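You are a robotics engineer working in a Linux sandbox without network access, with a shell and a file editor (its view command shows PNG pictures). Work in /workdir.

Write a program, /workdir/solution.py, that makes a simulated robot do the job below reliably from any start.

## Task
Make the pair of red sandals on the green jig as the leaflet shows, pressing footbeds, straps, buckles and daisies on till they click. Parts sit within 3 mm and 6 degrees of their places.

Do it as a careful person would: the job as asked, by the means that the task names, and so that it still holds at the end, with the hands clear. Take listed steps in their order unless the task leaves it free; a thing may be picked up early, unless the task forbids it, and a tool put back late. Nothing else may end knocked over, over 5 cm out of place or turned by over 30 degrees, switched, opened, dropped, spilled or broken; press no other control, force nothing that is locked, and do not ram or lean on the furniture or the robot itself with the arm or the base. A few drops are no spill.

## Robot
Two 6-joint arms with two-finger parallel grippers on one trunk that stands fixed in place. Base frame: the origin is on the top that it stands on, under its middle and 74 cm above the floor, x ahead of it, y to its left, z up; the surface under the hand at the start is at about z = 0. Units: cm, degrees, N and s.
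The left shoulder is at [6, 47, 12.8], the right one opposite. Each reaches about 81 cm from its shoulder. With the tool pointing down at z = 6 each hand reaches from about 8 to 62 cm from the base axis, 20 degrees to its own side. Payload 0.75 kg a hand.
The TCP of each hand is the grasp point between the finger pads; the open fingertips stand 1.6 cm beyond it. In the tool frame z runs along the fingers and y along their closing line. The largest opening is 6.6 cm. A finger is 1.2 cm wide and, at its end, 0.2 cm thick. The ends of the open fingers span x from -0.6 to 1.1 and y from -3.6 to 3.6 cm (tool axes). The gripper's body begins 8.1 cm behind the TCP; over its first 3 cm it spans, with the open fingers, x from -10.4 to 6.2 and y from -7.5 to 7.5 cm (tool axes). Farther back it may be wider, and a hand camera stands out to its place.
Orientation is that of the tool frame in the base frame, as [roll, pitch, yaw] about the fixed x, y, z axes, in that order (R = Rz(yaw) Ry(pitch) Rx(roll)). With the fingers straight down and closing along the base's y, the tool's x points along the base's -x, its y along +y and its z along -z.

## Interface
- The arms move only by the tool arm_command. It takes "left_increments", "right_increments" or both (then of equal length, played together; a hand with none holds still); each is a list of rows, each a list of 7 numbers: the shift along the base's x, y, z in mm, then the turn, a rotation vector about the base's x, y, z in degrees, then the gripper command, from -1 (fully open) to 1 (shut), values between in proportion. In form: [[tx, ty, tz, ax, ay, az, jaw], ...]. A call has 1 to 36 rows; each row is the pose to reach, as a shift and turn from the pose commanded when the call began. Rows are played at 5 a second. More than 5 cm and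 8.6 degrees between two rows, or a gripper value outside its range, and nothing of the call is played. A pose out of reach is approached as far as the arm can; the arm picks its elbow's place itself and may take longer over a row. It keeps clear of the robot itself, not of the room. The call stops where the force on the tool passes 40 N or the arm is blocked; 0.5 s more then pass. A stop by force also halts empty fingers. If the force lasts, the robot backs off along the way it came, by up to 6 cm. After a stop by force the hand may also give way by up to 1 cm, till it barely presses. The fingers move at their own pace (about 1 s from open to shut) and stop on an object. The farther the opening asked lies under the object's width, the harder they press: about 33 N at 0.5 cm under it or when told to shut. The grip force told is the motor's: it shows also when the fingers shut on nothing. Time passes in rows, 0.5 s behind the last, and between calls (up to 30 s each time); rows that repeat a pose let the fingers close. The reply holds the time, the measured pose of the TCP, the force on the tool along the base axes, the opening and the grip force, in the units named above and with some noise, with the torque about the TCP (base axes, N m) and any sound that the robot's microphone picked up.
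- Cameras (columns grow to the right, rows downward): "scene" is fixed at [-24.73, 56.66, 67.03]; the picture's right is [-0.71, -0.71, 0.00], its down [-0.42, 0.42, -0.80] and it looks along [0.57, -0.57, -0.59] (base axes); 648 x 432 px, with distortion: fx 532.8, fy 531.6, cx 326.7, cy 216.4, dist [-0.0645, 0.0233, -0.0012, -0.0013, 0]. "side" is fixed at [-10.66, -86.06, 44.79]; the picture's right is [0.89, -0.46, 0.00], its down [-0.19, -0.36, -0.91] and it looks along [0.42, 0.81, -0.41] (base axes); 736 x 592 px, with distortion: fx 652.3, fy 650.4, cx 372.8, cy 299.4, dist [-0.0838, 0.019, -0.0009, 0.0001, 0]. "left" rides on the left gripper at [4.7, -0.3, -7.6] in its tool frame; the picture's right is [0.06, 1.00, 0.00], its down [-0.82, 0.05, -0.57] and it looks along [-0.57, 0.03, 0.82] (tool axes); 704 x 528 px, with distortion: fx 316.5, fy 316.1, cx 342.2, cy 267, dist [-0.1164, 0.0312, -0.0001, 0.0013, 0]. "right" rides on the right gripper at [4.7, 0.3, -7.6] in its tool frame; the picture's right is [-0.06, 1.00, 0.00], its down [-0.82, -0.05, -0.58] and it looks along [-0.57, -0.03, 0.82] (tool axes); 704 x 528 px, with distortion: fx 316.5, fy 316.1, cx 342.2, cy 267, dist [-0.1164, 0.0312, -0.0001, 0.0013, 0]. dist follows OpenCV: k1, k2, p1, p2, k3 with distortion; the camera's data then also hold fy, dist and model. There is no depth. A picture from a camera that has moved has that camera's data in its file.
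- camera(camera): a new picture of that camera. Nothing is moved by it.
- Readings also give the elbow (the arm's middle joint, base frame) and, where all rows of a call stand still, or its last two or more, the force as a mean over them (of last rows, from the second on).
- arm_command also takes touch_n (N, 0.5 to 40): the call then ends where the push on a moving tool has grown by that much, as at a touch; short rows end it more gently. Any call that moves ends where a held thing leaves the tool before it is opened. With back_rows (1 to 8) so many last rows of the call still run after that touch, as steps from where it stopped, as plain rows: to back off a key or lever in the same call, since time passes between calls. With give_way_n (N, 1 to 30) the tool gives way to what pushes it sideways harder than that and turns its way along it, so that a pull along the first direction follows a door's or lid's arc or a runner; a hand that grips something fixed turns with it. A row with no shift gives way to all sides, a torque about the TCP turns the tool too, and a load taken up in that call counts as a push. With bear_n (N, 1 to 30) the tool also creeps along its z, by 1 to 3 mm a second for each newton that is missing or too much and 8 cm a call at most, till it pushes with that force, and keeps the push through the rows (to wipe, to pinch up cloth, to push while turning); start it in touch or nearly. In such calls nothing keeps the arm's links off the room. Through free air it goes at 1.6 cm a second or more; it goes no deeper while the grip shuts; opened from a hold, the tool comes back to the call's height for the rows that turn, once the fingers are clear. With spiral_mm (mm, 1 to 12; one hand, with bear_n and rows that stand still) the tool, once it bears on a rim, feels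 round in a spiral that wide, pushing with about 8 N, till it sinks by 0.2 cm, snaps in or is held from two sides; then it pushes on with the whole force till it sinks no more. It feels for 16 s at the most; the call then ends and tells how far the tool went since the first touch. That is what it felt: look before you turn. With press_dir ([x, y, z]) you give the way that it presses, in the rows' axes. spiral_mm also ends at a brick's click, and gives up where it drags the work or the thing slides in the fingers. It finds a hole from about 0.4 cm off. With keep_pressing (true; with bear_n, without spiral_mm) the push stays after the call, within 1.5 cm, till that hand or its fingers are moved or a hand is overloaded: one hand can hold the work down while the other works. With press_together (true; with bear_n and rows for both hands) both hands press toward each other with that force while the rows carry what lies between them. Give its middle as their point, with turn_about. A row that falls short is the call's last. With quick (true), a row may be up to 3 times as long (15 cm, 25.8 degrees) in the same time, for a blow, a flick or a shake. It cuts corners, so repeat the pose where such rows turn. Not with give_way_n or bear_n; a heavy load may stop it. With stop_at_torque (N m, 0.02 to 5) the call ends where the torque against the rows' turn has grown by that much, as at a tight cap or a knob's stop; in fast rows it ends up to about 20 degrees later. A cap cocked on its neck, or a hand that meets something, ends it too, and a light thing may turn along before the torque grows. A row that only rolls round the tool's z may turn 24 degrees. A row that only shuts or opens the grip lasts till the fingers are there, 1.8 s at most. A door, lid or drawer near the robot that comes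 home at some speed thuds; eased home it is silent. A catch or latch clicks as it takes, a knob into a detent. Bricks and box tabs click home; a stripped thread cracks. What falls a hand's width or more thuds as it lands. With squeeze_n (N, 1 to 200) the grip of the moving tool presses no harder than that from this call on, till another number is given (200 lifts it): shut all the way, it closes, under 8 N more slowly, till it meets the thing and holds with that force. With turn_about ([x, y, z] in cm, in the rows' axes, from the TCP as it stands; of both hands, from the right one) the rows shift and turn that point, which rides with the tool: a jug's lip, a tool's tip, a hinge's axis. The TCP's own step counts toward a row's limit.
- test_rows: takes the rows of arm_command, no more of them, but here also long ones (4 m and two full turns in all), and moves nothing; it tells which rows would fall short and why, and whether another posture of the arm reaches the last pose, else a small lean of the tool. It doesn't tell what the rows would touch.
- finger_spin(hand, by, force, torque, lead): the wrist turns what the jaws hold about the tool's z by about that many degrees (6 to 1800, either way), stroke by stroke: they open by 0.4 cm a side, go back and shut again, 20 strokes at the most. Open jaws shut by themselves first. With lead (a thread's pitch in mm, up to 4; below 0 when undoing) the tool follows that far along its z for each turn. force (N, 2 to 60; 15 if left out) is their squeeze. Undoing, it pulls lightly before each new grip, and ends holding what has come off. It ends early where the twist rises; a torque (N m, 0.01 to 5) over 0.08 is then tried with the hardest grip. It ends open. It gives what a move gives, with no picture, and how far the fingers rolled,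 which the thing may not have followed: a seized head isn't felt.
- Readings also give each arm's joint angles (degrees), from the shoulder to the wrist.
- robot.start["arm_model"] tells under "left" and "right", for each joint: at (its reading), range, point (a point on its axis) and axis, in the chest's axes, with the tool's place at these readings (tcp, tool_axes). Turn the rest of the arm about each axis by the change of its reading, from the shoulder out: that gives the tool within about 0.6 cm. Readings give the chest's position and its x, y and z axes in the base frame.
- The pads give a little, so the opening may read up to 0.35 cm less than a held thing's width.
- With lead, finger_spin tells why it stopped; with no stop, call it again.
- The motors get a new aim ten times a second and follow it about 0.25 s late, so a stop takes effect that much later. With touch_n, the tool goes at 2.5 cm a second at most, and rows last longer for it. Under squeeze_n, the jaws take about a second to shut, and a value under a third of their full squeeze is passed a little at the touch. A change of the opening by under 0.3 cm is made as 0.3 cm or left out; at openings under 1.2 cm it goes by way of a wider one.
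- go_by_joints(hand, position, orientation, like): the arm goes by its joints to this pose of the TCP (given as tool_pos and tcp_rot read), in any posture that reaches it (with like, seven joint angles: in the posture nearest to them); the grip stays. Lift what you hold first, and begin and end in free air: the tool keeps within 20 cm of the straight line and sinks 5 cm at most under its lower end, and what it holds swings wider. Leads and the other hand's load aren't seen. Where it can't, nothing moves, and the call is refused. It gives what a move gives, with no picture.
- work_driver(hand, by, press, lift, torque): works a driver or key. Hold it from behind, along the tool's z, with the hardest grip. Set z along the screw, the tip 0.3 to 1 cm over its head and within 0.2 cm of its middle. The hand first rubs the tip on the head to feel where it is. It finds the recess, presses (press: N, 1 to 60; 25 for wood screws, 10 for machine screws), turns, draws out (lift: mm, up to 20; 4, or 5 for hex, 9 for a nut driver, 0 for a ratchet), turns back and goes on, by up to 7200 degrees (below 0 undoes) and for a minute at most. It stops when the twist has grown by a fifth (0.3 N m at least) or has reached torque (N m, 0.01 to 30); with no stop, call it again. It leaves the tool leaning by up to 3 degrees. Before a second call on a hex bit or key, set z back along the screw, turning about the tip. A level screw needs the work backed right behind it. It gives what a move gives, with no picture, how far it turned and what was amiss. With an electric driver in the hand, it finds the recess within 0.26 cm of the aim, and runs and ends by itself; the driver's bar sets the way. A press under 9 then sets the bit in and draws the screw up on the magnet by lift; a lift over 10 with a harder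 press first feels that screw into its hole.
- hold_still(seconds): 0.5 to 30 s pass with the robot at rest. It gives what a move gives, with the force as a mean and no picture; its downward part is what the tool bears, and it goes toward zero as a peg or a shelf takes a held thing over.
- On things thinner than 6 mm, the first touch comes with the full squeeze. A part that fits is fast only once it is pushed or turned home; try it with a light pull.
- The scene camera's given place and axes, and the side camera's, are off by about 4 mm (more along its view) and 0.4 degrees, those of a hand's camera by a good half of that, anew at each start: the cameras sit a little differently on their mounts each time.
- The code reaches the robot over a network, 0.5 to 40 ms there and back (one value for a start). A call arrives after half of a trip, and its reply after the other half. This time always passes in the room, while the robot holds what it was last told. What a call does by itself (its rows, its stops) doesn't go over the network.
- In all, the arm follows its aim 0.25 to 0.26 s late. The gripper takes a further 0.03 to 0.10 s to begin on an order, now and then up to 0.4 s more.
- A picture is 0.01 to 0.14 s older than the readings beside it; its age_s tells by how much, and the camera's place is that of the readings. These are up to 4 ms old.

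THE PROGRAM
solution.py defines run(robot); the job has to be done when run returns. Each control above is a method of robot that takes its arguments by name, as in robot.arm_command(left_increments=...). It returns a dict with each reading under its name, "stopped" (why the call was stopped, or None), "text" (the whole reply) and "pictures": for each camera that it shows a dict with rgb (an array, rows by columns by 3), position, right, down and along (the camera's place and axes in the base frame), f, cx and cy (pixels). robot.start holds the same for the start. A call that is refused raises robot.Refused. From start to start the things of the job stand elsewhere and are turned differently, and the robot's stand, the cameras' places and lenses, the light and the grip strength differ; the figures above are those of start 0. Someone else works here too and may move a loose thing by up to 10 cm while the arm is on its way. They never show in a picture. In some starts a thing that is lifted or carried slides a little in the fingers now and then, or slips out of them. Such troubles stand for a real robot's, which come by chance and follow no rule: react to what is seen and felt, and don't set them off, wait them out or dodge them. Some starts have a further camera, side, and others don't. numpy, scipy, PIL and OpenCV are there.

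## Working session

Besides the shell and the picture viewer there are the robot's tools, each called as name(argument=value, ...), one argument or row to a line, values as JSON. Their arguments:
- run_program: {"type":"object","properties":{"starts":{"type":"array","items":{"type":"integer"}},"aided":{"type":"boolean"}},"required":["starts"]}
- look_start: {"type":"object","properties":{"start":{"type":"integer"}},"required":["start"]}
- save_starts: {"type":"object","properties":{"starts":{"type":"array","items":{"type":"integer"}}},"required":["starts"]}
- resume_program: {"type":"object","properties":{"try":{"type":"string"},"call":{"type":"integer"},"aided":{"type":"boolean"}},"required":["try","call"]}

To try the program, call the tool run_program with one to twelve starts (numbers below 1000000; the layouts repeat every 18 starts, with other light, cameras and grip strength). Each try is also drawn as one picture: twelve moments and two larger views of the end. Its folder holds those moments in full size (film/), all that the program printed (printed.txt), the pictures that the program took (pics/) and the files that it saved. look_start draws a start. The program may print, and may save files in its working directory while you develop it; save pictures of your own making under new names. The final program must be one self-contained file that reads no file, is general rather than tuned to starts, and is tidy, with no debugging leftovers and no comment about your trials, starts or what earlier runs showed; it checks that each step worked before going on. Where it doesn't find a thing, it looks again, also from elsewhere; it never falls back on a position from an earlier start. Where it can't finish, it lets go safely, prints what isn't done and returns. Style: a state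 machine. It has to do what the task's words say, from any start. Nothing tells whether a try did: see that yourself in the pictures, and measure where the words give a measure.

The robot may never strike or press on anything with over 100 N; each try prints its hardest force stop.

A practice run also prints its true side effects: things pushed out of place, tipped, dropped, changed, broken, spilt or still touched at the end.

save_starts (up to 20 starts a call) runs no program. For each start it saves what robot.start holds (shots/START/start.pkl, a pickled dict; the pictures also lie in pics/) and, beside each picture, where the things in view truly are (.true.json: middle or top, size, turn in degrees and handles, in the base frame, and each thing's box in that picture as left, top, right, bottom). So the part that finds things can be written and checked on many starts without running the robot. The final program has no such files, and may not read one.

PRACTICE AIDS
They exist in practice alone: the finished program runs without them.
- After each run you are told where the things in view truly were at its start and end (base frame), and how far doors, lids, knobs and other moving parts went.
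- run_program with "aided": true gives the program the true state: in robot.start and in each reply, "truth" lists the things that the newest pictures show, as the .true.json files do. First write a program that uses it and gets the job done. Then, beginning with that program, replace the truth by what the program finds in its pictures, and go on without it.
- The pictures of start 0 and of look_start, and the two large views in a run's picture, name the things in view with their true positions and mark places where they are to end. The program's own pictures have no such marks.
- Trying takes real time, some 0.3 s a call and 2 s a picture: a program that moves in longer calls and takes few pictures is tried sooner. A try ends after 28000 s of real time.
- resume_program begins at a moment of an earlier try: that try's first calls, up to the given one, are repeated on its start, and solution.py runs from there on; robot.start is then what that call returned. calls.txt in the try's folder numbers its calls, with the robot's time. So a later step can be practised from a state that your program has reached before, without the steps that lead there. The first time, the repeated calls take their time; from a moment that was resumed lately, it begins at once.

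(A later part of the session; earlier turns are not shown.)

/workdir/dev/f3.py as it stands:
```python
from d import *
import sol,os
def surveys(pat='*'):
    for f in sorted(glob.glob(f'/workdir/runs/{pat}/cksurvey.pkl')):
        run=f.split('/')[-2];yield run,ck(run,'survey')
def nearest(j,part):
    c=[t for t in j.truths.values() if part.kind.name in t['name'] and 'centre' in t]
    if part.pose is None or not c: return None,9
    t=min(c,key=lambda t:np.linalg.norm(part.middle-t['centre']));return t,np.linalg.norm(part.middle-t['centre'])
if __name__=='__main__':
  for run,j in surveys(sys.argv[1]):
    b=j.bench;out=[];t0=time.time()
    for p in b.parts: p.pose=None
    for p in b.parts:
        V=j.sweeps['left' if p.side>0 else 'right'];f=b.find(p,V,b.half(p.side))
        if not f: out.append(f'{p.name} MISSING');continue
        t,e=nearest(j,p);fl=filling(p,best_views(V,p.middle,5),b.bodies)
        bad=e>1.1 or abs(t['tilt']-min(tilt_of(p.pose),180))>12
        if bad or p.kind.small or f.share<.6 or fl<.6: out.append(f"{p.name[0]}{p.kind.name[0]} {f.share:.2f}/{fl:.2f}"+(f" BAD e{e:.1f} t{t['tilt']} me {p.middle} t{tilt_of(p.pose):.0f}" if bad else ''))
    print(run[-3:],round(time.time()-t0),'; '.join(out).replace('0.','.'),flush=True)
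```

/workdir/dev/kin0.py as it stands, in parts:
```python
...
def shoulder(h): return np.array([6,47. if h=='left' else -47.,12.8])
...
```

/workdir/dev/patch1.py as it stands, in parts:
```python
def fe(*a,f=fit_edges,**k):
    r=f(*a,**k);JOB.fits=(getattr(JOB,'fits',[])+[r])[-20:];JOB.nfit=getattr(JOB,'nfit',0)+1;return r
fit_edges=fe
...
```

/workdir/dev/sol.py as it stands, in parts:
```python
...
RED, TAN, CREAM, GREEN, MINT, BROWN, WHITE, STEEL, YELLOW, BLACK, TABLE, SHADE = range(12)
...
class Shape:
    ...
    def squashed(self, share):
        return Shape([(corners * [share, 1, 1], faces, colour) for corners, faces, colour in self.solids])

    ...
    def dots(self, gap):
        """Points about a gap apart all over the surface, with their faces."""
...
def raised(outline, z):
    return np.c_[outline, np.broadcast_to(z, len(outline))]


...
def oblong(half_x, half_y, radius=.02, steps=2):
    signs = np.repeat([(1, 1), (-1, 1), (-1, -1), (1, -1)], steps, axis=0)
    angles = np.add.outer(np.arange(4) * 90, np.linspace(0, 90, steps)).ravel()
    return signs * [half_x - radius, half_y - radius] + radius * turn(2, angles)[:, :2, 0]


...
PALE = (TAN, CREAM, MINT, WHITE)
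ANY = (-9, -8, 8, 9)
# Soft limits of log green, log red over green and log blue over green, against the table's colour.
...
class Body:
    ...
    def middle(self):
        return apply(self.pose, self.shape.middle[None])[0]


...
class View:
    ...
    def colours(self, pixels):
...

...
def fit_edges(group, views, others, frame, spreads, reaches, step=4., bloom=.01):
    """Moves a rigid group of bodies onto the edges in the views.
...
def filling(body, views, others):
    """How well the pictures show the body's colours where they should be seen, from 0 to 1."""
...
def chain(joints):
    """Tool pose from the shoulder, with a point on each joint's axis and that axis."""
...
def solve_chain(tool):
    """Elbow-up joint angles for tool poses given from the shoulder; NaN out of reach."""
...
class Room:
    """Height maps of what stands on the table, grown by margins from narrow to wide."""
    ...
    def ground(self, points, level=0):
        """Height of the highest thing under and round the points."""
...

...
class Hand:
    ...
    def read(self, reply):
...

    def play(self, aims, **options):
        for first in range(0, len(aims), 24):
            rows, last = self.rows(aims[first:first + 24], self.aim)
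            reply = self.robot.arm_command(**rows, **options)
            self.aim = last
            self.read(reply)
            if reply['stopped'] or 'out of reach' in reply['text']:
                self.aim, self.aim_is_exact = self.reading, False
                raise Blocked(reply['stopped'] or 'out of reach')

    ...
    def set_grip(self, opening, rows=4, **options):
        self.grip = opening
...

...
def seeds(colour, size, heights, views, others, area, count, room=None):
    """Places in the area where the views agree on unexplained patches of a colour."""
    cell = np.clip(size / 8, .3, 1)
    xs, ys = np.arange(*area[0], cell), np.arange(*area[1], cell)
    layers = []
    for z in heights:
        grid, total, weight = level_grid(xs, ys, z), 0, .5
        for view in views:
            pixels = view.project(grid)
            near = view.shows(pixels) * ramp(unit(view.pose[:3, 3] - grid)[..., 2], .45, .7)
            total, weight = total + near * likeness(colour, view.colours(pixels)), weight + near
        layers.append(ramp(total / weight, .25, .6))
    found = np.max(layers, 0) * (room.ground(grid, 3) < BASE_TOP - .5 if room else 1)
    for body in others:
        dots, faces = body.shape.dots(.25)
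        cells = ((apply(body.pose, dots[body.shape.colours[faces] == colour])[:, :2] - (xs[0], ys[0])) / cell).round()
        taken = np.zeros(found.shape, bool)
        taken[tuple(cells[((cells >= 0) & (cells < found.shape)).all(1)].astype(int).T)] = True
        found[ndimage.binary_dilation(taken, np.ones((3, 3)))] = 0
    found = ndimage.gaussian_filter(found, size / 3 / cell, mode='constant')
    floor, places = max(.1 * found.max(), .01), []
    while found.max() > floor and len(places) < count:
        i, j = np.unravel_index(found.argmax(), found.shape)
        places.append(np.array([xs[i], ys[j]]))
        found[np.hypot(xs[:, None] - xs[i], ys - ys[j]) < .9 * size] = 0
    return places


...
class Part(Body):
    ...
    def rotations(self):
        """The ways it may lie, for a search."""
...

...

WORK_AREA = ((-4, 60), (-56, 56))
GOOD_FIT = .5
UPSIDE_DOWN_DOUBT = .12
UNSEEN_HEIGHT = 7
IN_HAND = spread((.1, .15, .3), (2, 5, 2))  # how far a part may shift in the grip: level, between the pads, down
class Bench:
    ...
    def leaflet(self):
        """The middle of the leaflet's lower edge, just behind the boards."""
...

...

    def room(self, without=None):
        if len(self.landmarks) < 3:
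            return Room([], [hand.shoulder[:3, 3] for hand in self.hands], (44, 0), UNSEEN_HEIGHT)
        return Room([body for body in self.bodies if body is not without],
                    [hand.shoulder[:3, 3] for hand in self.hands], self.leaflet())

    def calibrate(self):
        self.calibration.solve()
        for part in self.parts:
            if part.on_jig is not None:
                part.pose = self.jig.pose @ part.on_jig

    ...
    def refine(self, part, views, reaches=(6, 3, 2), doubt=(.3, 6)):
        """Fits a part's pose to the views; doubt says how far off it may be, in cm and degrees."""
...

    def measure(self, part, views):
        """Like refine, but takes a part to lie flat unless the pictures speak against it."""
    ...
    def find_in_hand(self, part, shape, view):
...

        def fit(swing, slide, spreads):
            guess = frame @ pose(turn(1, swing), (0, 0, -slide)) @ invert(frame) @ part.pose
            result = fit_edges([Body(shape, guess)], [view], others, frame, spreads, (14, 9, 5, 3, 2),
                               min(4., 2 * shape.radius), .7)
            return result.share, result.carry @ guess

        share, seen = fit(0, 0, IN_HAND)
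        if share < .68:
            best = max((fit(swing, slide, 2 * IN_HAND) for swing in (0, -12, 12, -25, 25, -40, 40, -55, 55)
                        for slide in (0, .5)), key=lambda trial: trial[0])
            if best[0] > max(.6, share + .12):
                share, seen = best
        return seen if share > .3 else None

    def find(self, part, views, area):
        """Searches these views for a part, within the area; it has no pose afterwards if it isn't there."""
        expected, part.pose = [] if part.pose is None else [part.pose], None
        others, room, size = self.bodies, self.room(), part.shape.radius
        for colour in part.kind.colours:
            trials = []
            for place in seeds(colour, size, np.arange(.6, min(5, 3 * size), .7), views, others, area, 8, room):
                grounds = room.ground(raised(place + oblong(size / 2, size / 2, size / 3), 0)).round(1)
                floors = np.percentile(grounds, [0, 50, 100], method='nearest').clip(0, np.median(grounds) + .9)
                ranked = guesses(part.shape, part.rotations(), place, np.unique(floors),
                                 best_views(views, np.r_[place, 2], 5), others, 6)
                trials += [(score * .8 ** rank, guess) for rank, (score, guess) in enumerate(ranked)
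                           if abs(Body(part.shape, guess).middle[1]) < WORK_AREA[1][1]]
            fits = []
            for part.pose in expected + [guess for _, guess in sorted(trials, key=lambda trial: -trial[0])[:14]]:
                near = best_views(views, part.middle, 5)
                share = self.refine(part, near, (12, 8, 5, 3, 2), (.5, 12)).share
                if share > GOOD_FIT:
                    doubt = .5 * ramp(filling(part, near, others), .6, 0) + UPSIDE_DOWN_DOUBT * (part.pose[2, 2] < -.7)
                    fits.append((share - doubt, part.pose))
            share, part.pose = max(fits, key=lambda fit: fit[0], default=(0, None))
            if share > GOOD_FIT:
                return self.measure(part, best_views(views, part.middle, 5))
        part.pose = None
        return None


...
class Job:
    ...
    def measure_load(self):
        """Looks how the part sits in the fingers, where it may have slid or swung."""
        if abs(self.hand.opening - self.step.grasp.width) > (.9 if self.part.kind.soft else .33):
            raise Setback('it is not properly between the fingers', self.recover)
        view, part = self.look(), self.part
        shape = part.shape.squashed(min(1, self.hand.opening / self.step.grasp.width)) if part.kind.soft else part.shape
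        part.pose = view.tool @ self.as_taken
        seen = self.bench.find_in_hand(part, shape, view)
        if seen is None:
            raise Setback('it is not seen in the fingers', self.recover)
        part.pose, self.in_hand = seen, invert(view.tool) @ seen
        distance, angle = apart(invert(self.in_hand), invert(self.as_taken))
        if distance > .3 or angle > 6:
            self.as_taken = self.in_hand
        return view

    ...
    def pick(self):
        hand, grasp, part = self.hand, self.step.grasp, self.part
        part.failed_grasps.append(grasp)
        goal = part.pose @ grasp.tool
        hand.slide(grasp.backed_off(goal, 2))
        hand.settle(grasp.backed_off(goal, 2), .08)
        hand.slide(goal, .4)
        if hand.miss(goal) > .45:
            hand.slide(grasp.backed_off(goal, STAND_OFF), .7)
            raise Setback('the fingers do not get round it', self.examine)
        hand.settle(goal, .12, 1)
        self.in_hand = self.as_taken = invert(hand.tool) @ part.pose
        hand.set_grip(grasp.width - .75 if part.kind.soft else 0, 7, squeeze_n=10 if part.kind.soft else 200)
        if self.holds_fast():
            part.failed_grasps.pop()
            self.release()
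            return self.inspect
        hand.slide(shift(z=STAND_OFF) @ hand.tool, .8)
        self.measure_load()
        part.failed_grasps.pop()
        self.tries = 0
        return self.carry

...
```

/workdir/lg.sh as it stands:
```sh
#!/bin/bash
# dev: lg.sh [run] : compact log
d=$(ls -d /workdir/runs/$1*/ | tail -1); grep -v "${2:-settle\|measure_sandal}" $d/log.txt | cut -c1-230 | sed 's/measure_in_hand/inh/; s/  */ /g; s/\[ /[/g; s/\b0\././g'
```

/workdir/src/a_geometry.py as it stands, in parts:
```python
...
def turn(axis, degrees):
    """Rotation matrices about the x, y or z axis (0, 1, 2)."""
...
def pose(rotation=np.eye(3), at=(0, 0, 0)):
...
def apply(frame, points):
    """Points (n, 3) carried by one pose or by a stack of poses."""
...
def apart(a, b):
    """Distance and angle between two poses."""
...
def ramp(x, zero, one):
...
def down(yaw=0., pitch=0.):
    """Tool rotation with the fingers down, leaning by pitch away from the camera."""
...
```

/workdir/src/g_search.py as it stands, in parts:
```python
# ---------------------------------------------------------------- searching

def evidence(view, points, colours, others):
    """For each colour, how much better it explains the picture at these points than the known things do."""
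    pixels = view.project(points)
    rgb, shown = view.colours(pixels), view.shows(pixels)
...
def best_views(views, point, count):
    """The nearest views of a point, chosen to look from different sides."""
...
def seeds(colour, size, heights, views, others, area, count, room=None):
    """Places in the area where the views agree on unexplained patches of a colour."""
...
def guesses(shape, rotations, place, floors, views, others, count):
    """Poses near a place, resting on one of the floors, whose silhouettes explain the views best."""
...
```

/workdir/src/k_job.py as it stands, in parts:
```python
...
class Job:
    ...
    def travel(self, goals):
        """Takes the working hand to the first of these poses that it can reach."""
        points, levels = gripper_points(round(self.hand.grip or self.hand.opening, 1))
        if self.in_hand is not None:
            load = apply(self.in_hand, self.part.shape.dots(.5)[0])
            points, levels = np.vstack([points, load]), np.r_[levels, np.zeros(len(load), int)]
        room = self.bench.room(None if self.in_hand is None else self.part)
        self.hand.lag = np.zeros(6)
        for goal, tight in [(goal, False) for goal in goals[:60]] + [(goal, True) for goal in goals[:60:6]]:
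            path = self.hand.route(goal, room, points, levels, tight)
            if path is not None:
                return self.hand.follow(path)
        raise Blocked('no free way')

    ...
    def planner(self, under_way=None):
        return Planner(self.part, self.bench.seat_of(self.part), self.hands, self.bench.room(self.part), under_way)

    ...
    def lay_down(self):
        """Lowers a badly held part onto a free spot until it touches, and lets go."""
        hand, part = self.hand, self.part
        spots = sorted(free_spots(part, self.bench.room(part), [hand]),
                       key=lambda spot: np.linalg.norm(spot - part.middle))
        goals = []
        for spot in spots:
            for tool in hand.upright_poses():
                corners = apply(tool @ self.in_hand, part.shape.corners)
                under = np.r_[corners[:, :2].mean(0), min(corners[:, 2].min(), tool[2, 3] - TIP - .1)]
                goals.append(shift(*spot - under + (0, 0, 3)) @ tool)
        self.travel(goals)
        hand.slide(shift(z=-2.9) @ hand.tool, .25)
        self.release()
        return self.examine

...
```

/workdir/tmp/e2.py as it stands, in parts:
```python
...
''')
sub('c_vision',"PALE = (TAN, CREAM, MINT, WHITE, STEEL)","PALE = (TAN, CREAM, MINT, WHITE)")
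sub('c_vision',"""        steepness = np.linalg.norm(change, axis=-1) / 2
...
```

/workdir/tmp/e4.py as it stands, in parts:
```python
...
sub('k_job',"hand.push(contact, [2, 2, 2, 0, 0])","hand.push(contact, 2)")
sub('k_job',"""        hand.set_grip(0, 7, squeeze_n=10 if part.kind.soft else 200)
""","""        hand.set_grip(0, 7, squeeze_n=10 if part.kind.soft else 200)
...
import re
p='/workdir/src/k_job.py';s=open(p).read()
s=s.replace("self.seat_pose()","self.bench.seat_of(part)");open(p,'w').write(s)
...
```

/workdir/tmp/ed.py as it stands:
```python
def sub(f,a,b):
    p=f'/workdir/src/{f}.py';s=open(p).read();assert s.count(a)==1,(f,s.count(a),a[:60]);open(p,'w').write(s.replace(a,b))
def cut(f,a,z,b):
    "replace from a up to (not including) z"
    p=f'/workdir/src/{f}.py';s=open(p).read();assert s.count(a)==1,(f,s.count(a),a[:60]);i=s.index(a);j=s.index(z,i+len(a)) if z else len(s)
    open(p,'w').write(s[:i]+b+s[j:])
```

View /workdir/tmp/a.png

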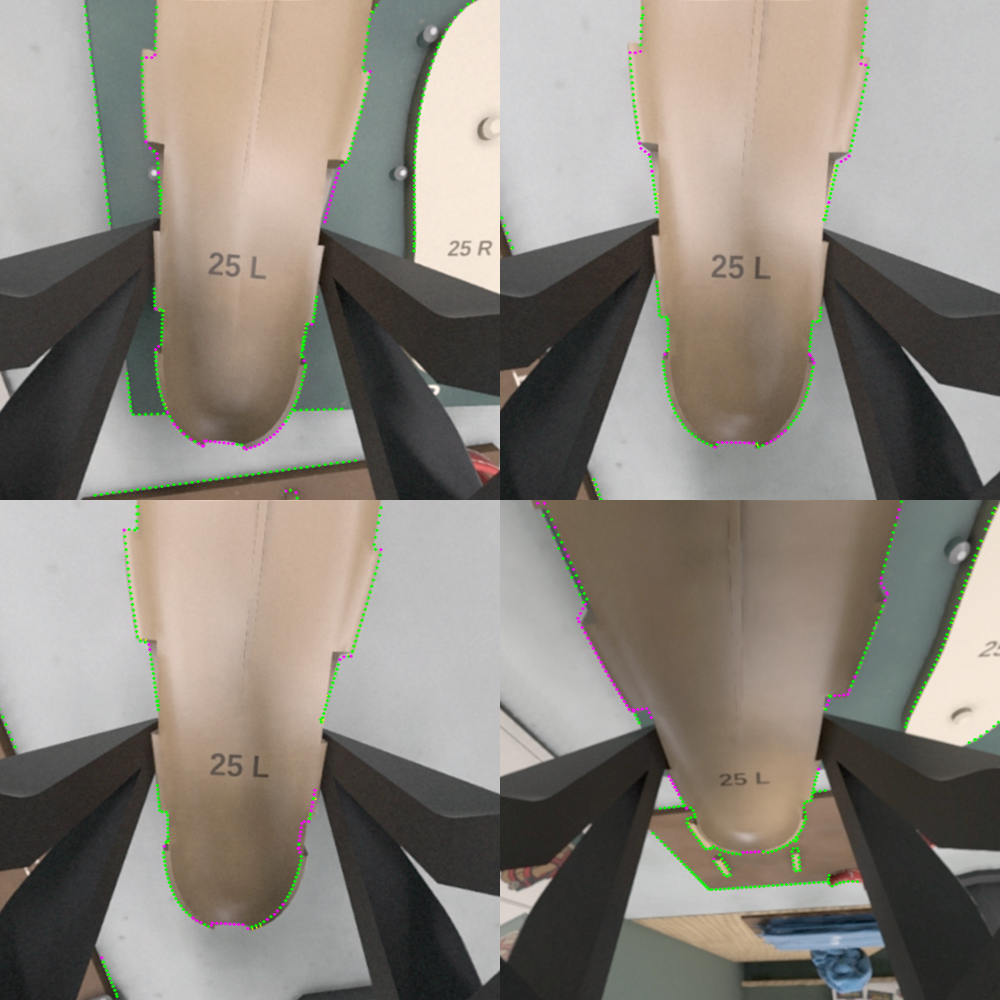

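```bash
cd /workdir/tmp && cat > e1.py <<'E'
from ed import *
sub('k_job',"hand.set_grip(grasp.width - .75 if part.kind.soft else 0, 7,","hand.set_grip(0, 7,")
sub('k_job',"(.9 if self.part.kind.soft else .33)","(1.1 if self.part.kind.soft else .33)")
sub('k_job',"""        shape = part.shape.squashed(min(1, self.hand.opening / self.step.grasp.width)) if part.kind.soft else part.shape
""","""        squash = np.clip(self.hand.opening / self.step.grasp.width, .92, 1)
        shape = part.shape.squashed(squash) if part.kind.soft else part.shape
""")
cut('i_bench',"        def fit(swing, slide, spreads):","    def find(self",'''        def fit(swing, slide, spreads):
            guess = frame @ pose(turn(1, swing), slide) @ invert(frame) @ part.pose
            result = fit_edges([Body(shape, guess)], [view], others, frame, spreads, (14, 9, 5, 3, 2),
                               min(4., 2 * shape.radius), .7)
            return result.share, result.carry @ guess

        share, seen = fit(0, (0, 0, 0), IN_HAND)
        if share < .68:
            shifts = [(swing, (0, 0, z)) for swing in (0, -12, 12, -25, 25, -40, 40, -55, 55) for z in (0, -.5)]
            shifts += [(0, (x, 0, 0)) for x in (-1.4, -.7, .7, 1.4)]
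            best = max((fit(swing, slide, 2 * IN_HAND) for swing, slide in shifts), key=lambda trial: trial[0])
            if best[0] > max(.6 if part.kind.small else .45, share + .12):
                share, seen = best
        return seen if share > .3 else None

''')
sub('f_hand',"""    def play(self, aims, **options):
""","""    def play(self, aims, **options):
        before = invert(self.shoulder) @ self.aim
        distance, angle = apart(before, chain(aims[0])[0])
        lead_in = np.linspace(solve_chain(before), aims[0], int(max(distance / 4, angle / 7)) + 2)[1:-1]
        aims = np.vstack([lead_in, aims])
""")
sub('g_search',"""        cells = ((apply(body.pose, dots[body.shape.colours[faces] == colour])[:, :2] - (xs[0], ys[0])) / cell).round()
""","""        dots = dots[np.isin(body.shape.colours[faces], LOOK_ALIKES.get(colour, colour))]
        cells = ((apply(body.pose, dots)[:, :2] - (xs[0], ys[0])) / cell).round()
""")
sub('c_vision',"ANY = (-9","LOOK_ALIKES = {WHITE: (WHITE, CREAM, STEEL), STEEL: (STEEL, WHITE)}\nANY = (-9")
E
python e1.py; cd ..; python go.py; cd dev;  python t5.py 027_start213 'left daisy' | sed 's/np.float64//g' | cut -c1-170 | head -50;
```

```text
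dry run ok: go_by_joints
[('daisy button', [37.9, 46.2, 1.0], -175.0, 90), ('daisy button', [43.6, -29.8, 1.3], 1.0, 0)]
seeds []
seeds [[48.5, 29.3], [48.8, 30.5], [49.7, 29.3], [50.0, 30.5], [50.9, 29.3], [51.2, 30.5], [52.1, 29.3], [52.4, 30.5]]
 guess [48.5  29.34] [0.] [((2.9), [49.7, 28.6, 1.1], -96), ((2.8), [49.7, 28.5, 0.9], -60), ((2.8), [49.7, 28.6, 0.4], -60)]
 guess [48.8  30.54] [0.] [((2.9), [49.5, 29.9, 1.1], -96), ((2.8), [50.0, 30.1, 0.4], -24), ((2.8), [50.0, 30.1, 0.4], -120)]
 guess [49.7  29.34] [0.] [((3.0), [49.3, 28.3, 1.1], -84), ((2.9), [49.5, 28.4, 0.9], -60), ((2.9), [49.7, 28.5, 0.4], 156)]
 guess [50.   30.54] [0.] [((3.1), [51.2, 29.3, 1.1], -96), ((3.0), [51.2, 29.3, 0.9], -72), ((3.0), [51.2, 29.3, 1.1], -132)]
 guess [50.9  29.34] [0.] [((3.0), [49.7, 28.7, 1.1], -96), ((3.0), [49.7, 28.5, 0.9], -72), ((3.0), [49.7, 28.6, 0.4], 72)]
 guess [51.2  30.54] [0.] [((3.0), [50.1, 29.3, 1.1], -96), ((2.9), [50.5, 29.9, 1.1], -132), ((2.9), [50.0, 29.3, 0.9], -72)]
 guess [52.1  29.34] [0.] [((3.0), [50.9, 29.9, 1.1], -96), ((2.9), [50.9, 29.9, 0.9], -72), ((2.9), [50.9, 30.3, 1.1], -132)]
 guess [52.4  30.54] [0.] [((2.9), [51.2, 29.9, 1.1], -96), ((2.8), [51.2, 29.8, 0.9], -36), ((2.8), [51.2, 29.8, 1.1], -60)]
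  fit [51.   29.87  0.79] -92 59 0.04 0.0
  fit [49.72 28.36  1.08] -98 61 0.04 0.0
  fit [49.47 27.52  0.86] -83 64 0.07 0.0
  fit [50.01 29.15  0.64] -95 60 0.06 0.0
  fit [50.53 30.25  1.17] -92 61 0.08 0.0
  fit [51.   30.22  1.33] -97 62 0.05 0.0
  fit [48.88 30.59  0.4 ] -97 61 0.15 0.0
  fit [49.67 28.27  0.98] -94 62 0.03 0.0
  fit [51.19 29.74  0.45] -71 36 0.04 0.0
  fit [49.75 28.47  0.85] -70 34 0.04 0.0
  fit [49.57 27.93  0.91] -59 34 0.06 0.0
  fit [50.61 30.44  0.94] -72 39 0.1 0.0
  fit [50.56 30.1   1.02] -127 61 0.06 0.0
  fit [50.91 30.19  0.83] -41 40 0.06 0.0
[('left outsole', array([34.95, 23.92,  2.27])), ('left footbed', array([34.96, 33.64,  2.45])), ('left heel strap', array([22.03, 23.9 ,  3.14])), ('left instep strap', 
```

```bash
cd /workdir/tmp && cat > e1.py <<'E'
from ed import *
sub('g_search',"""    found = ndimage.gaussian_filter(found, size / 3 / cell, mode='constant')
""","""    middle, surround = [ndimage.gaussian_filter(found, share * size / cell, mode='constant') for share in (.33, 1.5)]
    found = middle - 1.5 * surround
""")
sub('g_search',"agree on unexplained patches of a colour.","agree on unexplained patches of a colour and of about this size.")
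E
python e1.py; cd ..; python go.py; cd dev; (timeout 570 python f3.py '025*' > ../tmp/o1.txt &  timeout 570 python f3.py '027*' > ../tmp/o2.txt; wait); cat ../tmp/o1.txt ../tmp/o2.txt
```

```text
dry run ok: go_by_joints
204 121 lt .57/.94; lb .96/.80; rb .97/.83; ld .81/.51; rd .81/.46
205 124 ri .59/.96; lb .95/.81; rb .94/.80; ld .88/.78; rd .72/.90
206 124 lb .95/.82; rb .95/.80; ld .75/.75 BAD e.7 t74 me [5.74 37.25  1.46] t58; rd .87/.70
207 119 lb .97/.83; rb .98/.81; ld .86/.68; rd .78/.74
210 127 lb .98/.82; rb .97/.83; ld .79/.71; rd .75/.48
211 117 lb .97/.81; rb .96/.80; ld .84/.75; rd .84/.76
212 118 lt .53/.97; lb .97/.80; rb .96/.81; ld .86/.69; rd .80/.62
213 121 li .53/.98; lb .96/.83; rb .90/.84; ld .87/.85 BAD e25.5 t90 me [17.67 3.75  .19] t90; rd .81/.65
```

```bash
cd /workdir/tmp && cat > e1.py <<'E'
from ed import *
cut('i_bench',"    def room(self, without=None):","    def calibrate",'''    def room(self, without=()):
        bases = [hand.shoulder[:3, 3] for hand in self.hands]
        if len(self.landmarks) < 3:
            return Room([], bases, (44, 0), UNSEEN_HEIGHT)
        return Room([body for body in self.bodies if body not in without], bases, self.leaflet())

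''')
s=open('/workdir/src/k_job.py').read().replace("room(None if self.in_hand is None else self.part)","room([] if self.in_hand is None else [self.part])").replace("room(self.part)","room([self.part])").replace("room(part)","room([part])");open('/workdir/src/k_job.py','w').write(s)
cut('i_bench',"    def find(self, part, views, area):",None,'''    def find(self, part, views, area):
        """Searches these views for a part, within the area; it has no pose afterwards if it isn't there."""
        expected, part.pose = [] if part.pose is None else [part.pose], None
        others, room, bare = self.bodies, self.room(), self.room(self.parts)
        for colour in part.kind.colours:
            fits = []
            for part.pose in expected + candidates(part, colour, views, others, area, room):
                near = best_views(views, part.middle, 5)
                share = self.refine(part, near, (12, 8, 5, 3, 2), (.5, 12)).share
                if share > GOOD_FIT:
                    fits.append((share - implausibility(part, near, others, bare), part.pose))
            share, part.pose = max(fits, key=lambda fit: fit[0], default=(0, None))
            if share > GOOD_FIT:
                return self.measure(part, best_views(views, part.middle, 5))
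        part.pose = None
        return None
''')
sub('i_bench',"WORK_AREA = ((-4, 60), (-56, 56))\n","")
sub('i_bench',"UPSIDE_DOWN_DOUBT = .12\n","")
sub('g_search',"searching\n","searching\n\nWORK_AREA = ((-4, 60), (-56, 56))\n\n")
open('/workdir/src/g_search.py','a').write('''

def candidates(part, colour, views, others, area, room):
    """The most promising poses of a part in the area, from patches of one of its colours."""
    size, trials = part.shape.radius, []
    for place in seeds(colour, size, np.arange(.6, min(5, 3 * size), .7), views, others, area, 8, room):
        grounds = room.ground(raised(place + oblong(size / 2, size / 2, size / 3), 0)).round(1)
        floors = np.percentile(grounds, [0, 50, 100], method='nearest').clip(0, np.median(grounds) + .9)
        ranked = guesses(part.shape, part.rotations(), place, np.unique(floors),
                         best_views(views, np.r_[place, 2], 5), others, 6)
        trials += [(score * .8 ** rank, guess) for rank, (score, guess) in enumerate(ranked)
                   if abs(Body(part.shape, guess).middle[1]) < WORK_AREA[1][1]]
    return [guess for _, guess in sorted(trials, key=lambda trial: -trial[0])[:14]]


def implausibility(part, views, others, room):
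    """What speaks against a pose that fits the edges: wrong colours, being sunk in the ground or upside down."""
    dots = apply(part.pose, part.shape.dots(.3)[0])
    sunk = (dots[:, 2] < room.ground(dots) - .3).mean()
    return .5 * ramp(filling(part, views, others), .6, 0) + .5 * ramp(sunk, .3, .6) + .12 * (part.pose[2, 2] < -.7)
''')
E
python e1.py; cd ..; python go.py; cd dev; sed -i "s/.replace('0.','.')/.replace(' 0.',' .').replace('\/0.','\/.')/" f3.py; export OMP_NUM_THREADS=1 OPENBLAS_NUM_THREADS=1; (timeout 570 python f3.py '025*20[89]' > ../tmp/o1.txt &  timeout 570 python f3.py '027*21[345]' > ../tmp/o2.txt; wait); cat ../tmp/o1.txt ../tmp/o2.txt
```

```text
dry run ok: go_by_joints
208 70 lb .98/.81; rb .97/.85; ld .89/.66; rd .87/.68
209 65 lb .86/.59; rb .88/.79; ld .94/.75; rd .83/.65
213 70 li .53/.98; lb .96/.83; rb .90/.84; ld .68/.84; rd .81/.65
214 67 lb .98/.80; rb .97/.81; ld .85/.73; rd .82/.74
215 63 lb .97/.82; rb .95/.85; ld .86/.71; rd .82/.74
```

```bash
cd /workdir; ./lg.sh 027_start215 | sed -n '/examine left buckle/,/examine right buckle/p' | head -30; grep -h -A9 "examine .* \(buckle\|daisy\)" runs/027*/log.txt | grep "push" | sed 's/  */ /g; s/\b0\././g' | cut -c1-140
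```

```text
[650] examine left buckle
 examine .96 f0.87 true [40.6, 35.3, 1.2] y-101.0 t0 me [40.71 35.74 1.31] y-101 t0
 choose_step left w1.9 tilt 22>22 True
 measure_load .96 [.16 .01 -.08 .43 -3.8 -.15] o1.82
 measure_load .97 [.11 .01 -.13 .28 -.88 -.28] o1.82
 measure_load .97 [.09 .01 -.14 .22 .21 -.25] o1.82
 push [.06 -.22 .72] 4:9/.73 7:16/.71 10:20/.68 13:23/.61 [-.03 -.11] -
 measure_load .94 [-.05 -.01 -.25 -.77 8.07 -.07] o1.82
 choose_step False
!! [687] carry left buckle: Setback no place for it as it is held
[694] examine left buckle
 examine .96 f0.89 true [13.8, -.6, .4] y-75.0 t0 me [14.02 -.44 .41] y-74 t0
 choose_step right w1.9 tilt 23>22 True
 measure_load .95 [-.1 -.01 -.15 .08 -1.13 .67] o1.82
 measure_load .96 [-.09 -.01 -.28 -.08 1.04 -.02] o1.82
 measure_load .93 [-.1 -.01 -.31 .02 2.41 .01] o1.82
 push [.08 .02 .47] 4:7/.49 7:14/.41 10:16/.35 [.13 -.13] SNAP
 inspect .86 [-.03 -.04 .03 .67 .66 -.53] sandal [.06 -.1 -.57] true [37.9, 1.7, 8.7] y-166.0 t0 me [38.18 2.06 8.73] y-165 t0
[750] examine right buckle
 push [ .01 -.05 .43] 4:12/.38 7:13/.38 10:17/.33 [-.09 .02] SNAP
 push [-.01 .08 .47] 4:12/.45 7:16/.34 [-.06 .05] SNAP
 push [-.01 .04 .33] 4:6/.20 7:10/.15 [.05 .08] SNAP
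 push [-.04 -.1 .22] 4:13/.03 [-.02 -.1 ] SNAP
 push [ .05 -.06 .46] 4:8/.44 7:12/.44 10:14/.36 [-.01 .07] SNAP
 push [.1 .06 .46] 4:9/.44 7:11/.44 10:16/.42 13:18/.36 [ .03 -.24] SNAP
 push [-.01 -. .34] 4:8/-.03 [-.01 .05] SNAP
 push [.09 .05 .3 ] 4:6/.13 [ .02 -.27] SNAP
 push [.05 .04 .42] 4:10/.39 7:14/.33 [.06 .09] SNAP
 push [.03 .06 .49] 4:9/.45 7:10/.44 10:16/.34 [ .01 -.1 ] SNAP
 push [-.02 -.01 .13] 4:11/.03 [-.04 -.02] SNAP
 push [ .01 -.04 .16] 4:4/.06 7:10/-.02 [-.05 -.06] SNAP
 push [ .08 -.02 .47] 4:7/.44 7:12/.45 10:15/.44 13:17/.38 [-.03 .17] SNAP
 push [-.03 .14 .69] 4:6/.44 7:12/.42 10:15/.34 [-.02 -.01] SNAP
 push [ .06 -.22 .72] 4:9/.73 7:16/.71 10:20/.68 13:23/.61 [-.03 -.11] -
 push [.08 .02 .47] 4:7/.49 7:14/.41 10:16/.35 [ .13 -.13] SNAP
 push [-.04 .02 .5 ] 4:10/.49 7:13/.42 [-.1 -.08] SNAP
 push [ .1 -.02 .4 ] 4:5/.37 7:10/.06 [.02 .07] SNAP
 push [.13 .05 .39] 4:6/.05 [-.02 -.03] SNAP
```

run_program(
  starts=[204,205,206,210,213,214],
  aided=true,
)

```text
start 204: the program ran to its end; ended at 936 s after 592 calls; force stops 0; side effects: none; picture: runs/028_start204/film.png
truly, at the start (base frame, cm): sandal jig middle [35.5, -5.0, 1.3], turned -90.0 degrees; left child outsole middle [40.0, 12.1, 2.3], turned -93.0 degrees; right child outsole middle [40.2, -24.0, 2.3], turned -90.0 degrees; left child footbed middle [39.2, 24.6, 2.4], turned -92.0 degrees; heel strap middle [24.8, 15.5, 3.1], turned -92.0 degrees; left instep strap middle [27.2, 24.0, 1.9], turned -112.0 degrees; buckle middle [47.0, 31.1, 1.2], turned 27.0 degrees; left toe strap middle [25.8, 32.8, 2.9], turned -92.0 degrees; daisy button middle [47.1, 36.1, 1.0], turned -29.0 degrees; right child footbed middle [39.0, -33.0, 2.4], turned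 101.0 degrees; heel strap middle [26.2, -24.0, 3.1], turned -90.0 degrees; right instep strap middle [25.0, -32.2, 1.9], turned -56.0 degrees; buckle middle [33.5, -42.0, 1.2], turned -90.0 degrees; right toe strap middle [20.1, -41.9, 1.3], turned 178.0 degrees; daisy button middle [48.9, -44.0, 1.3], turned -103.0 degrees; left sandal board middle [35.0, 23.6, 0.8], turned -92.0 degrees
truly, at the end (base frame, cm): sandal jig middle [35.5, -5.0, 1.3], turned -90.0 degrees; left child outsole middle [35.7, 0.4, 2.6], turned -90.0 degrees; right child outsole middle [35.7, -10.4, 2.6], turned -90.0 degrees; left child footbed middle [13.3, 26.4, 0.9], turned -101.0 degrees; heel strap middle [25.3, 15.4, 3.1], turned -92.0 degrees; left instep strap middle [27.6, 23.9, 1.9], turned -111.0 degrees; buckle middle [47.3, 31.1, 1.2], turned 28.0 degrees; left toe strap middle [26.2, 32.7, 2.9], turned -92.0 degrees; daisy button middle [47.2, 36.1, 1.0], turned -24.0 degrees; right child footbed middle [39.0, -33.0, 2.4], turned 101.0 degrees; heel strap middle [26.2, -24.0, 3.1], turned -90.0 degrees; right instep strap middle [25.0, -32.2, 1.9], turned -56.0 degrees; buckle middle [33.5, -42.0, 1.2], turned -90.0 degrees; right toe strap middle [20.1, -41.9, 1.3], turned 178.0 degrees; daisy button middle [48.9, -44.0, 1.3], turned -103.0 degrees; right sandal board middle [36.0, -32.5, 0.8], turned -90.0 degrees
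left footbed: list index out of range
left footbed: it is not where it was
left footbed: list index out of range
left footbed: list index out of range
left footbed: list index out of range
left footbed: list index out of range
left footbed: list index out of range
left footbed: list index out of range
left footbed: list index out of range
left footbed: list index out of range
left footbed: list index out of range
left footbed: it is not where it was
left footbed: list index out of range
left footbed: list index out of range
left footbed: list index out of range
left footbed: list index out of range
left footbed: list index out of range
Not done: left footbed, right footbed, left heel strap, right heel strap, left instep strap, right instep strap, left toe strap, right toe strap, left buckle, right buckle, left daisy, right daisy

start 205: the program ran to its end; ended at 1212 s after 713 calls; force stops 0; side effects: none; picture: runs/028_start205/film.png
truly, at the start (base frame, cm): sandal jig middle [35.4, 0.0, 1.3], turned -90.0 degrees; left child outsole middle [40.2, 17.9, 2.3], turned -89.0 degrees; right child outsole middle [40.2, -19.0, 2.3], turned -90.0 degrees; left child footbed middle [40.0, 27.6, 2.4], turned -89.0 degrees; heel strap middle [26.2, 17.7, 3.1], turned -89.0 degrees; left instep strap middle [25.9, 24.7, 1.9], turned 53.0 degrees; buckle middle [43.7, 34.2, 1.2], turned 134.0 degrees; left toe strap middle [22.3, 34.3, 1.5], turned 172.0 degrees; daisy button middle [40.7, 39.7, 0.9], turned 14.0 degrees; right child footbed middle [40.2, -28.7, 2.4], turned -90.0 degrees; heel strap middle [23.3, -16.7, 2.7], turned 66.0 degrees; right instep strap middle [26.5, -27.5, 3.4], turned -90.0 degrees; buckle middle [41.1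, -36.1, 1.2], turned 19.0 degrees; right toe strap middle [16.8, -32.3, 0.8], turned 76.0 degrees; daisy button middle [51.2, -35.5, 1.0], turned 85.0 degrees; right sandal board middle [36.0, -27.5, 0.8], turned -90.0 degrees
truly, at the end (base frame, cm): sandal jig middle [35.4, 0.0, 1.3], turned -90.0 degrees; left child outsole middle [35.8, 5.4, 2.6], turned -89.0 degrees; right child outsole middle [35.8, -5.3, 2.6], turned -90.0 degrees; left child footbed middle [35.8, 5.4, 3.7], turned -89.0 degrees; heel strap middle [26.2, 17.6, 3.1], turned -89.0 degrees; left instep strap middle [25.9, 24.7, 1.9], turned 53.0 degrees; buckle middle [43.7, 34.2, 1.2], turned 134.0 degrees; left toe strap middle [22.3, 34.3, 1.5], turned 172.0 degrees; daisy button middle [40.7, 39.7, 0.9], turned 13.0 degrees; right child footbed middle [13.9, 0.1, 0.9], turned 0.0 degrees; heel strap middle [23.3, -16.7, 2.7], turned 66.0 degrees; right instep strap middle [26.5, -27.5, 3.4], turned -90.0 degrees; buckle middle [41.1, -36.1, 1.2], turned 19.0 degrees; right toe strap middle [16.8, -32.3, 0.8], turned 76.0 degrees; daisy button middle [51.2, -35.5, 1.0], turned 85.0 degrees; right sandal board middle [36.0, -27.5, 0.8], turned -90.0 degrees
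right footbed: list index out of range
right footbed: list index out of range
right footbed: it is not where it was
right footbed: list index out of range
right footbed: list index out of range
right footbed: list index out of range
right footbed: list index out of range
right footbed: list index out of range
right footbed: no free way
right footbed: list index out of range
right footbed: list index out of range
right footbed: list index out of range
right footbed: no way to take it
right footbed: list index out of range
right footbed: list index out of range
right footbed: list index out of range
right footbed: list index out of range
Not done: right footbed, left heel strap, right heel strap, left instep strap, right instep strap, left toe strap, right toe strap, left buckle, right buckle, left daisy, right daisy

start 206: the program ran to its end; ended at 1672 s after 1063 calls; force stops 0; side effects: none; picture: runs/028_start206/film.png
truly, at the start (base frame, cm): sandal jig middle [35.4, 0.0, 1.3], turned -90.0 degrees; left child outsole middle [40.2, 19.0, 2.3], turned -90.0 degrees; right child outsole middle [40.2, -20.7, 2.3], turned -93.0 degrees; left child footbed middle [40.2, 28.7, 2.4], turned -90.0 degrees; heel strap middle [26.2, 19.0, 3.1], turned -90.0 degrees; left instep strap middle [26.5, 27.5, 3.4], turned -90.0 degrees; buckle middle [28.5, 39.1, 1.2], turned 52.0 degrees; left toe strap middle [39.8, 40.8, 1.3], turned -119.0 degrees; daisy button middle [50.7, 37.6, 0.9], turned 61.0 degrees; right child footbed middle [39.8, -30.4, 2.4], turned -93.0 degrees; heel strap middle [26.2, -20.1, 3.1], turned -93.0 degrees; right instep strap middle [25.3, -31.6, 1.9], turned -106.0 degrees; buckle middle [48.9, -38.4, 1.2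], turned -27.0 degrees; right toe strap middle [22.8, -39.1, 1.6], turned 17.0 degrees; daisy button middle [34.2, -37.8, 1.3], turned -149.0 degrees; right sandal board middle [35.6, -29.0, 0.8], turned -93.0 degrees
truly, at the end (base frame, cm): sandal jig middle [35.4, 0.0, 1.3], turned -90.0 degrees; left child outsole middle [35.6, 5.5, 2.6], turned -90.0 degrees; right child outsole middle [35.7, -5.6, 2.6], turned -90.0 degrees; left child footbed middle [35.6, 5.5, 3.7], turned -89.0 degrees; heel strap middle [29.5, 5.5, 5.7], turned -89.0 degrees; left instep strap middle [35.1, 5.6, 6.1], turned -89.0 degrees; buckle middle [35.1, 5.9, 8.7], turned 90.0 degrees; left toe strap middle [39.2, 5.5, 5.6], turned -89.0 degrees; daisy button middle [39.2, 5.8, 7.7], turned -90.0 degrees; right child footbed middle [35.7, -5.6, 3.7], turned -90.0 degrees; heel strap middle [29.6, -5.6, 5.7], turned -90.0 degrees; right instep strap middle [35.2, -5.7, 6.1], turned -89.0 degrees; buckle middle [35.2, -6.0, 8.7], turned -89.0 degrees; right toe strap middle [39.3, -5.5, 5.5], turned -89.0 degrees; daisy button middle [39.3, -5.8, 7.7], turned -180.0 degrees; right sandal board middle [35.6, -29.1, 0.8], turned -93.0 degrees
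right daisy: list index out of range
right daisy: list index out of range
right daisy: list index out of range
right daisy: list index out of range
right daisy: list index out of range
right daisy: list index out of range
right daisy: list index out of range
right daisy: list index out of range
Both sandals are made.

start 210: the program ran to its end; ended at 963 s after 589 calls; force stops 0; side effects: none; picture: runs/028_start210/film.png
truly, at the start (base frame, cm): sandal jig middle [31.8, -6.2, 1.3], turned 173.0 degrees; left child outsole middle [40.2, 14.0, 2.3], turned -90.0 degrees; right child outsole middle [40.2, -24.0, 2.3], turned -90.0 degrees; left child footbed middle [40.2, 23.7, 2.4], turned -90.0 degrees; heel strap middle [26.7, 9.5, 2.9], turned -109.0 degrees; left instep strap middle [26.5, 22.5, 3.4], turned -90.0 degrees; buckle middle [22.5, 34.9, 1.2], turned 104.0 degrees; left toe strap middle [28.0, 31.9, 1.6], turned -33.0 degrees; daisy button middle [22.5, 25.8, 1.3], turned -47.0 degrees; right child footbed middle [40.2, -33.7, 2.4], turned -90.0 degrees; heel strap middle [26.2, -24.0, 3.1], turned -90.0 degrees; right instep strap middle [26.5, -32.5, 3.4], turned -90.0 degrees; buckle middle [41.0, -42.2, 1.2], turned -46.0 degrees; right toe strap middle [6.8, -32.2, 0.8], turned -124.0 degrees; daisy button middle [22.4, -45.7, 0.9], turned -65.0 degrees; right sandal board middle [36.0, -32.5, 0.8], turned -90.0 degrees
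truly, at the end (base frame, cm): sandal jig middle [31.8, -6.2, 1.3], turned 173.0 degrees; left child outsole middle [37.1, -7.1, 2.6], turned 173.0 degrees; right child outsole middle [26.4, -5.7, 2.6], turned 173.0 degrees; left child footbed middle [9.6, -19.6, 0.9], turned 174.0 degrees; heel strap middle [26.7, 9.5, 2.9], turned -109.0 degrees; left instep strap middle [26.5, 22.5, 3.4], turned -90.0 degrees; buckle middle [22.5, 34.9, 1.2], turned 104.0 degrees; left toe strap middle [28.0, 31.9, 1.6], turned -33.0 degrees; daisy button middle [22.5, 25.8, 1.3], turned -47.0 degrees; right child footbed middle [40.2, -33.7, 2.4], turned -90.0 degrees; heel strap middle [26.2, -24.0, 3.1], turned -90.0 degrees; right instep strap middle [26.5, -32.5, 3.4], turned -90.0 degrees; buckle middle [41.0, -42.2, 1.2], turned -46.0 degrees; right toe strap middle [6.8, -32.2, 0.8], turned -124.0 degrees; daisy button middle [22.4, -45.7, 0.9], turned -65.0 degrees; right sandal board middle [36.0, -32.5, 0.8], turned -90.0 degrees
left footbed: list index out of range
left footbed: list index out of range
left footbed: it has been moved
left footbed: no free way
left footbed: list index out of range
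left footbed: list index out of range
left footbed: it is not properly between the fingers
left footbed: list index out of range
left footbed: list index out of range
left footbed: list index out of range
left footbed: list index out of range
left footbed: it is not properly between the fingers
left footbed: list index out of range
left footbed: list index out of range
left footbed: list index out of range
left footbed: list index out of range
left footbed: list index out of range
Not done: left footbed, right footbed, left heel strap, right heel strap, left instep strap, right instep strap, left toe strap, right toe strap, left buckle, right buckle, left daisy, right daisy

start 213: the program ran to its end; ended at 1265 s after 815 calls; force stops 0; side effects: none; picture: runs/028_start213/film.png
truly, at the start (base frame, cm): sandal jig middle [30.4, 5.0, 1.3], turned -90.0 degrees; left child outsole middle [35.2, 24.0, 2.3], turned -90.0 degrees; right child outsole middle [35.2, -14.0, 2.3], turned -90.0 degrees; left child footbed middle [35.2, 33.7, 2.4], turned -90.0 degrees; heel strap middle [22.3, 23.9, 3.1], turned 179.0 degrees; left instep strap middle [21.5, 32.5, 3.4], turned -90.0 degrees; buckle middle [42.1, 41.5, 1.2], turned 34.0 degrees; left toe strap middle [29.2, 45.2, 1.5], turned 54.0 degrees; daisy button middle [37.9, 46.2, 1.0], turned -175.0 degrees; right child footbed middle [35.2, -23.7, 2.4], turned -90.0 degrees; heel strap middle [21.2, -14.0, 3.1], turned -90.0 degrees; right instep strap middle [21.5, -22.5, 3.4], turned -90.0 degrees; buckle middle [32.8, -35.9, 0.9], turned 89.0 degrees; right toe strap middle [11.4, -29.6, 0.8], turned 57.0 degrees; daisy button middle [43.6, -29.8, 1.3], turned 1.0 degrees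; right sandal board middle [31.0, -22.5, 0.8], turned -90.0 degrees
truly, at the end (base frame, cm): sandal jig middle [30.4, 5.0, 1.3], turned -90.0 degrees; left child outsole middle [30.6, 10.5, 2.6], turned -90.0 degrees; right child outsole middle [30.8, -0.5, 2.6], turned -91.0 degrees; left child footbed middle [30.6, 10.5, 3.7], turned -89.0 degrees; heel strap middle [24.5, 10.5, 5.7], turned -89.0 degrees; left instep strap middle [30.1, 10.6, 6.1], turned -89.0 degrees; buckle middle [30.1, 10.9, 8.7], turned 90.0 degrees; left toe strap middle [34.2, 10.5, 5.6], turned -89.0 degrees; daisy button middle [34.2, 10.8, 7.7], turned -90.0 degrees; right child footbed middle [30.8, -0.5, 3.7], turned -91.0 degrees; heel strap middle [24.7, -0.4, 5.7], turned -91.0 degrees; right instep strap middle [30.3, -0.5, 6.1], turned -91.0 degrees; buckle middle [30.3, -0.8, 8.7], turned -90.0 degrees; right toe strap middle [34.4, -0.5, 5.5], turned -90.0 degrees; daisy button middle [34.4, -0.8, 7.7], turned -45.0 degrees; left sandal board middle [31.0, 32.5, 0.8], turned -90.0 degrees
Both sandals are made.

start 214: the program ran to its end; ended at 247 s after 154 calls; force stops 0; side effects: none; picture: runs/028_start214/film.png
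truly, at the start (base frame, cm): sandal jig middle [34.3, 1.4, 1.3], turned 85.0 degrees; left child outsole middle [40.2, 19.0, 2.3], turned -90.0 degrees; right child outsole middle [40.2, -19.0, 2.3], turned -90.0 degrees; left child footbed middle [40.2, 28.7, 2.4], turned -90.0 degrees; heel strap middle [24.8, 19.4, 3.1], turned -1.0 degrees; left instep strap middle [26.5, 27.5, 3.4], turned -90.0 degrees; buckle middle [38.2, 37.3, 1.2], turned -92.0 degrees; left toe strap middle [22.7, 34.3, 1.6], turned -86.0 degrees; daisy button middle [44.3, 38.7, 1.3], turned 114.0 degrees; right child footbed middle [40.2, -28.7, 2.4], turned -90.0 degrees; heel strap middle [25.4, -16.6, 2.9], turned -43.0 degrees; right instep strap middle [26.5, -27.5, 3.4], turned -90.0 degrees; buckle middle [47.0, -39.8, 1.2], turned 44.0 degrees; right toe strap middle [22.5, -38.3, 1.5], turned -165.0 degrees; daisy button middle [22.6, -24.2, 1.3], turned 35.0 degrees; right sandal board middle [36.0, -27.5, 0.8], turned -90.0 degrees
truly, at the end (base frame, cm): sandal jig middle [34.3, 1.4, 1.3], turned 85.0 degrees; left child outsole middle [33.5, -4.1, 2.6], turned 85.0 degrees; right child outsole middle [10.0, -18.5, 0.8], turned 85.0 degrees; left child footbed middle [40.2, 28.7, 2.4], turned -90.0 degrees; heel strap middle [24.8, 19.4, 3.1], turned -1.0 degrees; left instep strap middle [26.5, 27.5, 3.4], turned -90.0 degrees; buckle middle [38.2, 37.3, 1.2], turned -92.0 degrees; left toe strap middle [22.7, 34.2, 1.6], turned -86.0 degrees; daisy button middle [44.3, 38.7, 1.3], turned 114.0 degrees; right child footbed middle [40.2, -28.7, 2.4], turned -90.0 degrees; heel strap middle [25.4, -16.6, 2.9], turned -43.0 degrees; right instep strap middle [26.5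, -27.5, 3.4], turned -90.0 degrees; buckle middle [47.0, -39.8, 1.2], turned 44.0 degrees; right toe strap middle [22.5, -38.3, 1.5], turned -165.0 degrees; daisy button middle [22.6, -24.2, 1.3], turned 35.0 degrees; left sandal board middle [36.0, 27.5, 0.8], turned -90.0 degrees
right outsole: list index out of range
right outsole: out of reach
right outsole: out of reach
right outsole: out of reach
right outsole: out of reach
right outsole: out of reach
right outsole: out of reach
right outsole: out of reach
right outsole: out of reach
right outsole: out of reach
right outsole: out of reach
right outsole: out of reach
right outsole: out of reach
right outsole: out of reach
right outsole: out of reach
right outsole: out of reach
right outsole: out of reach
Not done: right outsole, left footbed, right footbed, left heel strap, right heel strap, left instep strap, right instep strap, left toe strap, right toe strap, left buckle, right buckle, left daisy, right daisy
```

```bash
cd /workdir; sed -i 's/+\[r\])\[-20:\]/+[r])[-60:]/' dev/patch1.py; ./lg.sh 028_start214 | sed -n '/examine right outsole/,$p' | head -12 | cut -c1-130; ./lg.sh 028_start204 | sed -n '/examine left footbed/,$p' | head -22| cut -c1-130;  ./lg.sh 028_start210 | sed -n '/examine left footbed/,$p' | grep -B3 "moved\|no free\|properly" | cut -c1-130; ./lg.sh 028_start205 | grep -B3 "no way\|no free\|where it was" | cut -c1-130
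```

```text
[122] examine right outsole
 examine .97 f1.00 true [40.2, -19.0, 2.3] y-90.0 t0 me [40.51 -18.96 2.24] y-90 t0
 choose_step right w5.6 tilt 30>30 True
 measure_load .93 [.02 .01 .14 .02 -.37 -.08] o5.54
!! [145] carry right outsole: IndexError list index out of range
!! [145] recover right outsole: Blocked out of reach
!! [145] recover right outsole: Blocked out of reach
!! [145] recover right outsole: Blocked out of reach
!! [145] recover right outsole: Blocked out of reach
!! [145] recover right outsole: Blocked out of reach
!! [145] recover right outsole: Blocked out of reach
!! [145] recover right outsole: Blocked out of reach
[165] examine left footbed
 examine .90 f0.84 true [39.2, 24.6, 2.4] y-92.0 t0 me [39.22 24.98 2.43] y-92 t0
 choose_step left w5.46 tilt 0>0 True
!! [187] pick left footbed: IndexError list index out of range
[193] examine left footbed
!! [201] examine left footbed: Setback it is not where it was
[213] examine left footbed
 examine .69 f0.87 true [11.3, 26.8, .9] y-93.0 t0 me [11.23 27.04 .88] y-93 t0
 choose_step left w5.46 tilt 7>8 True
!! [232] pick left footbed: IndexError list index out of range
[238] examine left footbed
 examine .70 f0.80 true [11.6, 26.7, .9] y-93.0 t0 me [11.56 26.96 .75] y-93 t0
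 choose_step left w5.46 tilt 0>0 True
!! [257] pick left footbed: IndexError list index out of range
[263] examine left footbed
 examine .67 f0.68 true [11.4, 27.0, .9] y-93.0 t0 me [11.28 27.25 .75] y-93 t0
 choose_step left w5.46 tilt 7>8 True
!! [281] pick left footbed: IndexError list index out of range
[287] examine left footbed
 examine .61 f0.86 true [11.6, 26.8, .9] y-94.0 t0 me [11.48 26.99 .8 ] y-94 t0
 choose_step left w5.46 tilt 0>0 True
!! [309] pick left footbed: IndexError list index out of range
[218] examine left footbed
 examine .56 f0.86 true [11.3, 19.4, .9] y173.0 t0 me [10.94 19.39 .9 ] y173 t0
 choose_step left w5.46 tilt 15>15 True
!! [231] approach left footbed: Setback it has been moved
[231] examine left footbed
 examine .56 f0.91 true [9.2, 12.2, .9] y171.0 t0 me [8.83 11.86 .66] y171 t0
 choose_step right w5.46 tilt 8>7 True
!! [241] approach left footbed: Blocked no free way
--
[301] examine left footbed
 examine .70 f0.91 true [11.4, 19.5, .9] y176.0 t0 me [11.01 19.43 .73] y176 t0
 choose_step left w5.46 tilt 23>23 True
!! [318] pick left footbed: Setback it is not properly between the fingers
--
[420] examine left footbed
 examine .58 f0.86 true [9.7, -19.2, .9] y176.0 t0 me [9.17 -19.35 .84] y176 t0
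 choose_step left w5.46 tilt 30>30 True
!! [444] pick left footbed: Setback it is not properly between the fingers
 choose_step right w5.46 tilt 0>0 True
!! [265] pick right footbed: IndexError list index out of range
[271] examine right footbed
!! [279] examine right footbed: Setback it is not where it was
--
 choose_step left w5.46 tilt 30>30 [9.97 -14.01 . ]
!! [458] pick right footbed: IndexError list index out of range
[464] examine right footbed
!! [464] examine right footbed: Blocked no free way
--
[566] examine right footbed
 examine .53 f0.90 true [13.2, -.1, .9] y-87.0 t0 me [12.91 -.35 .95] y-88 t15
 choose_step False
!! [574] plan right footbed: Setback no way to take it
```

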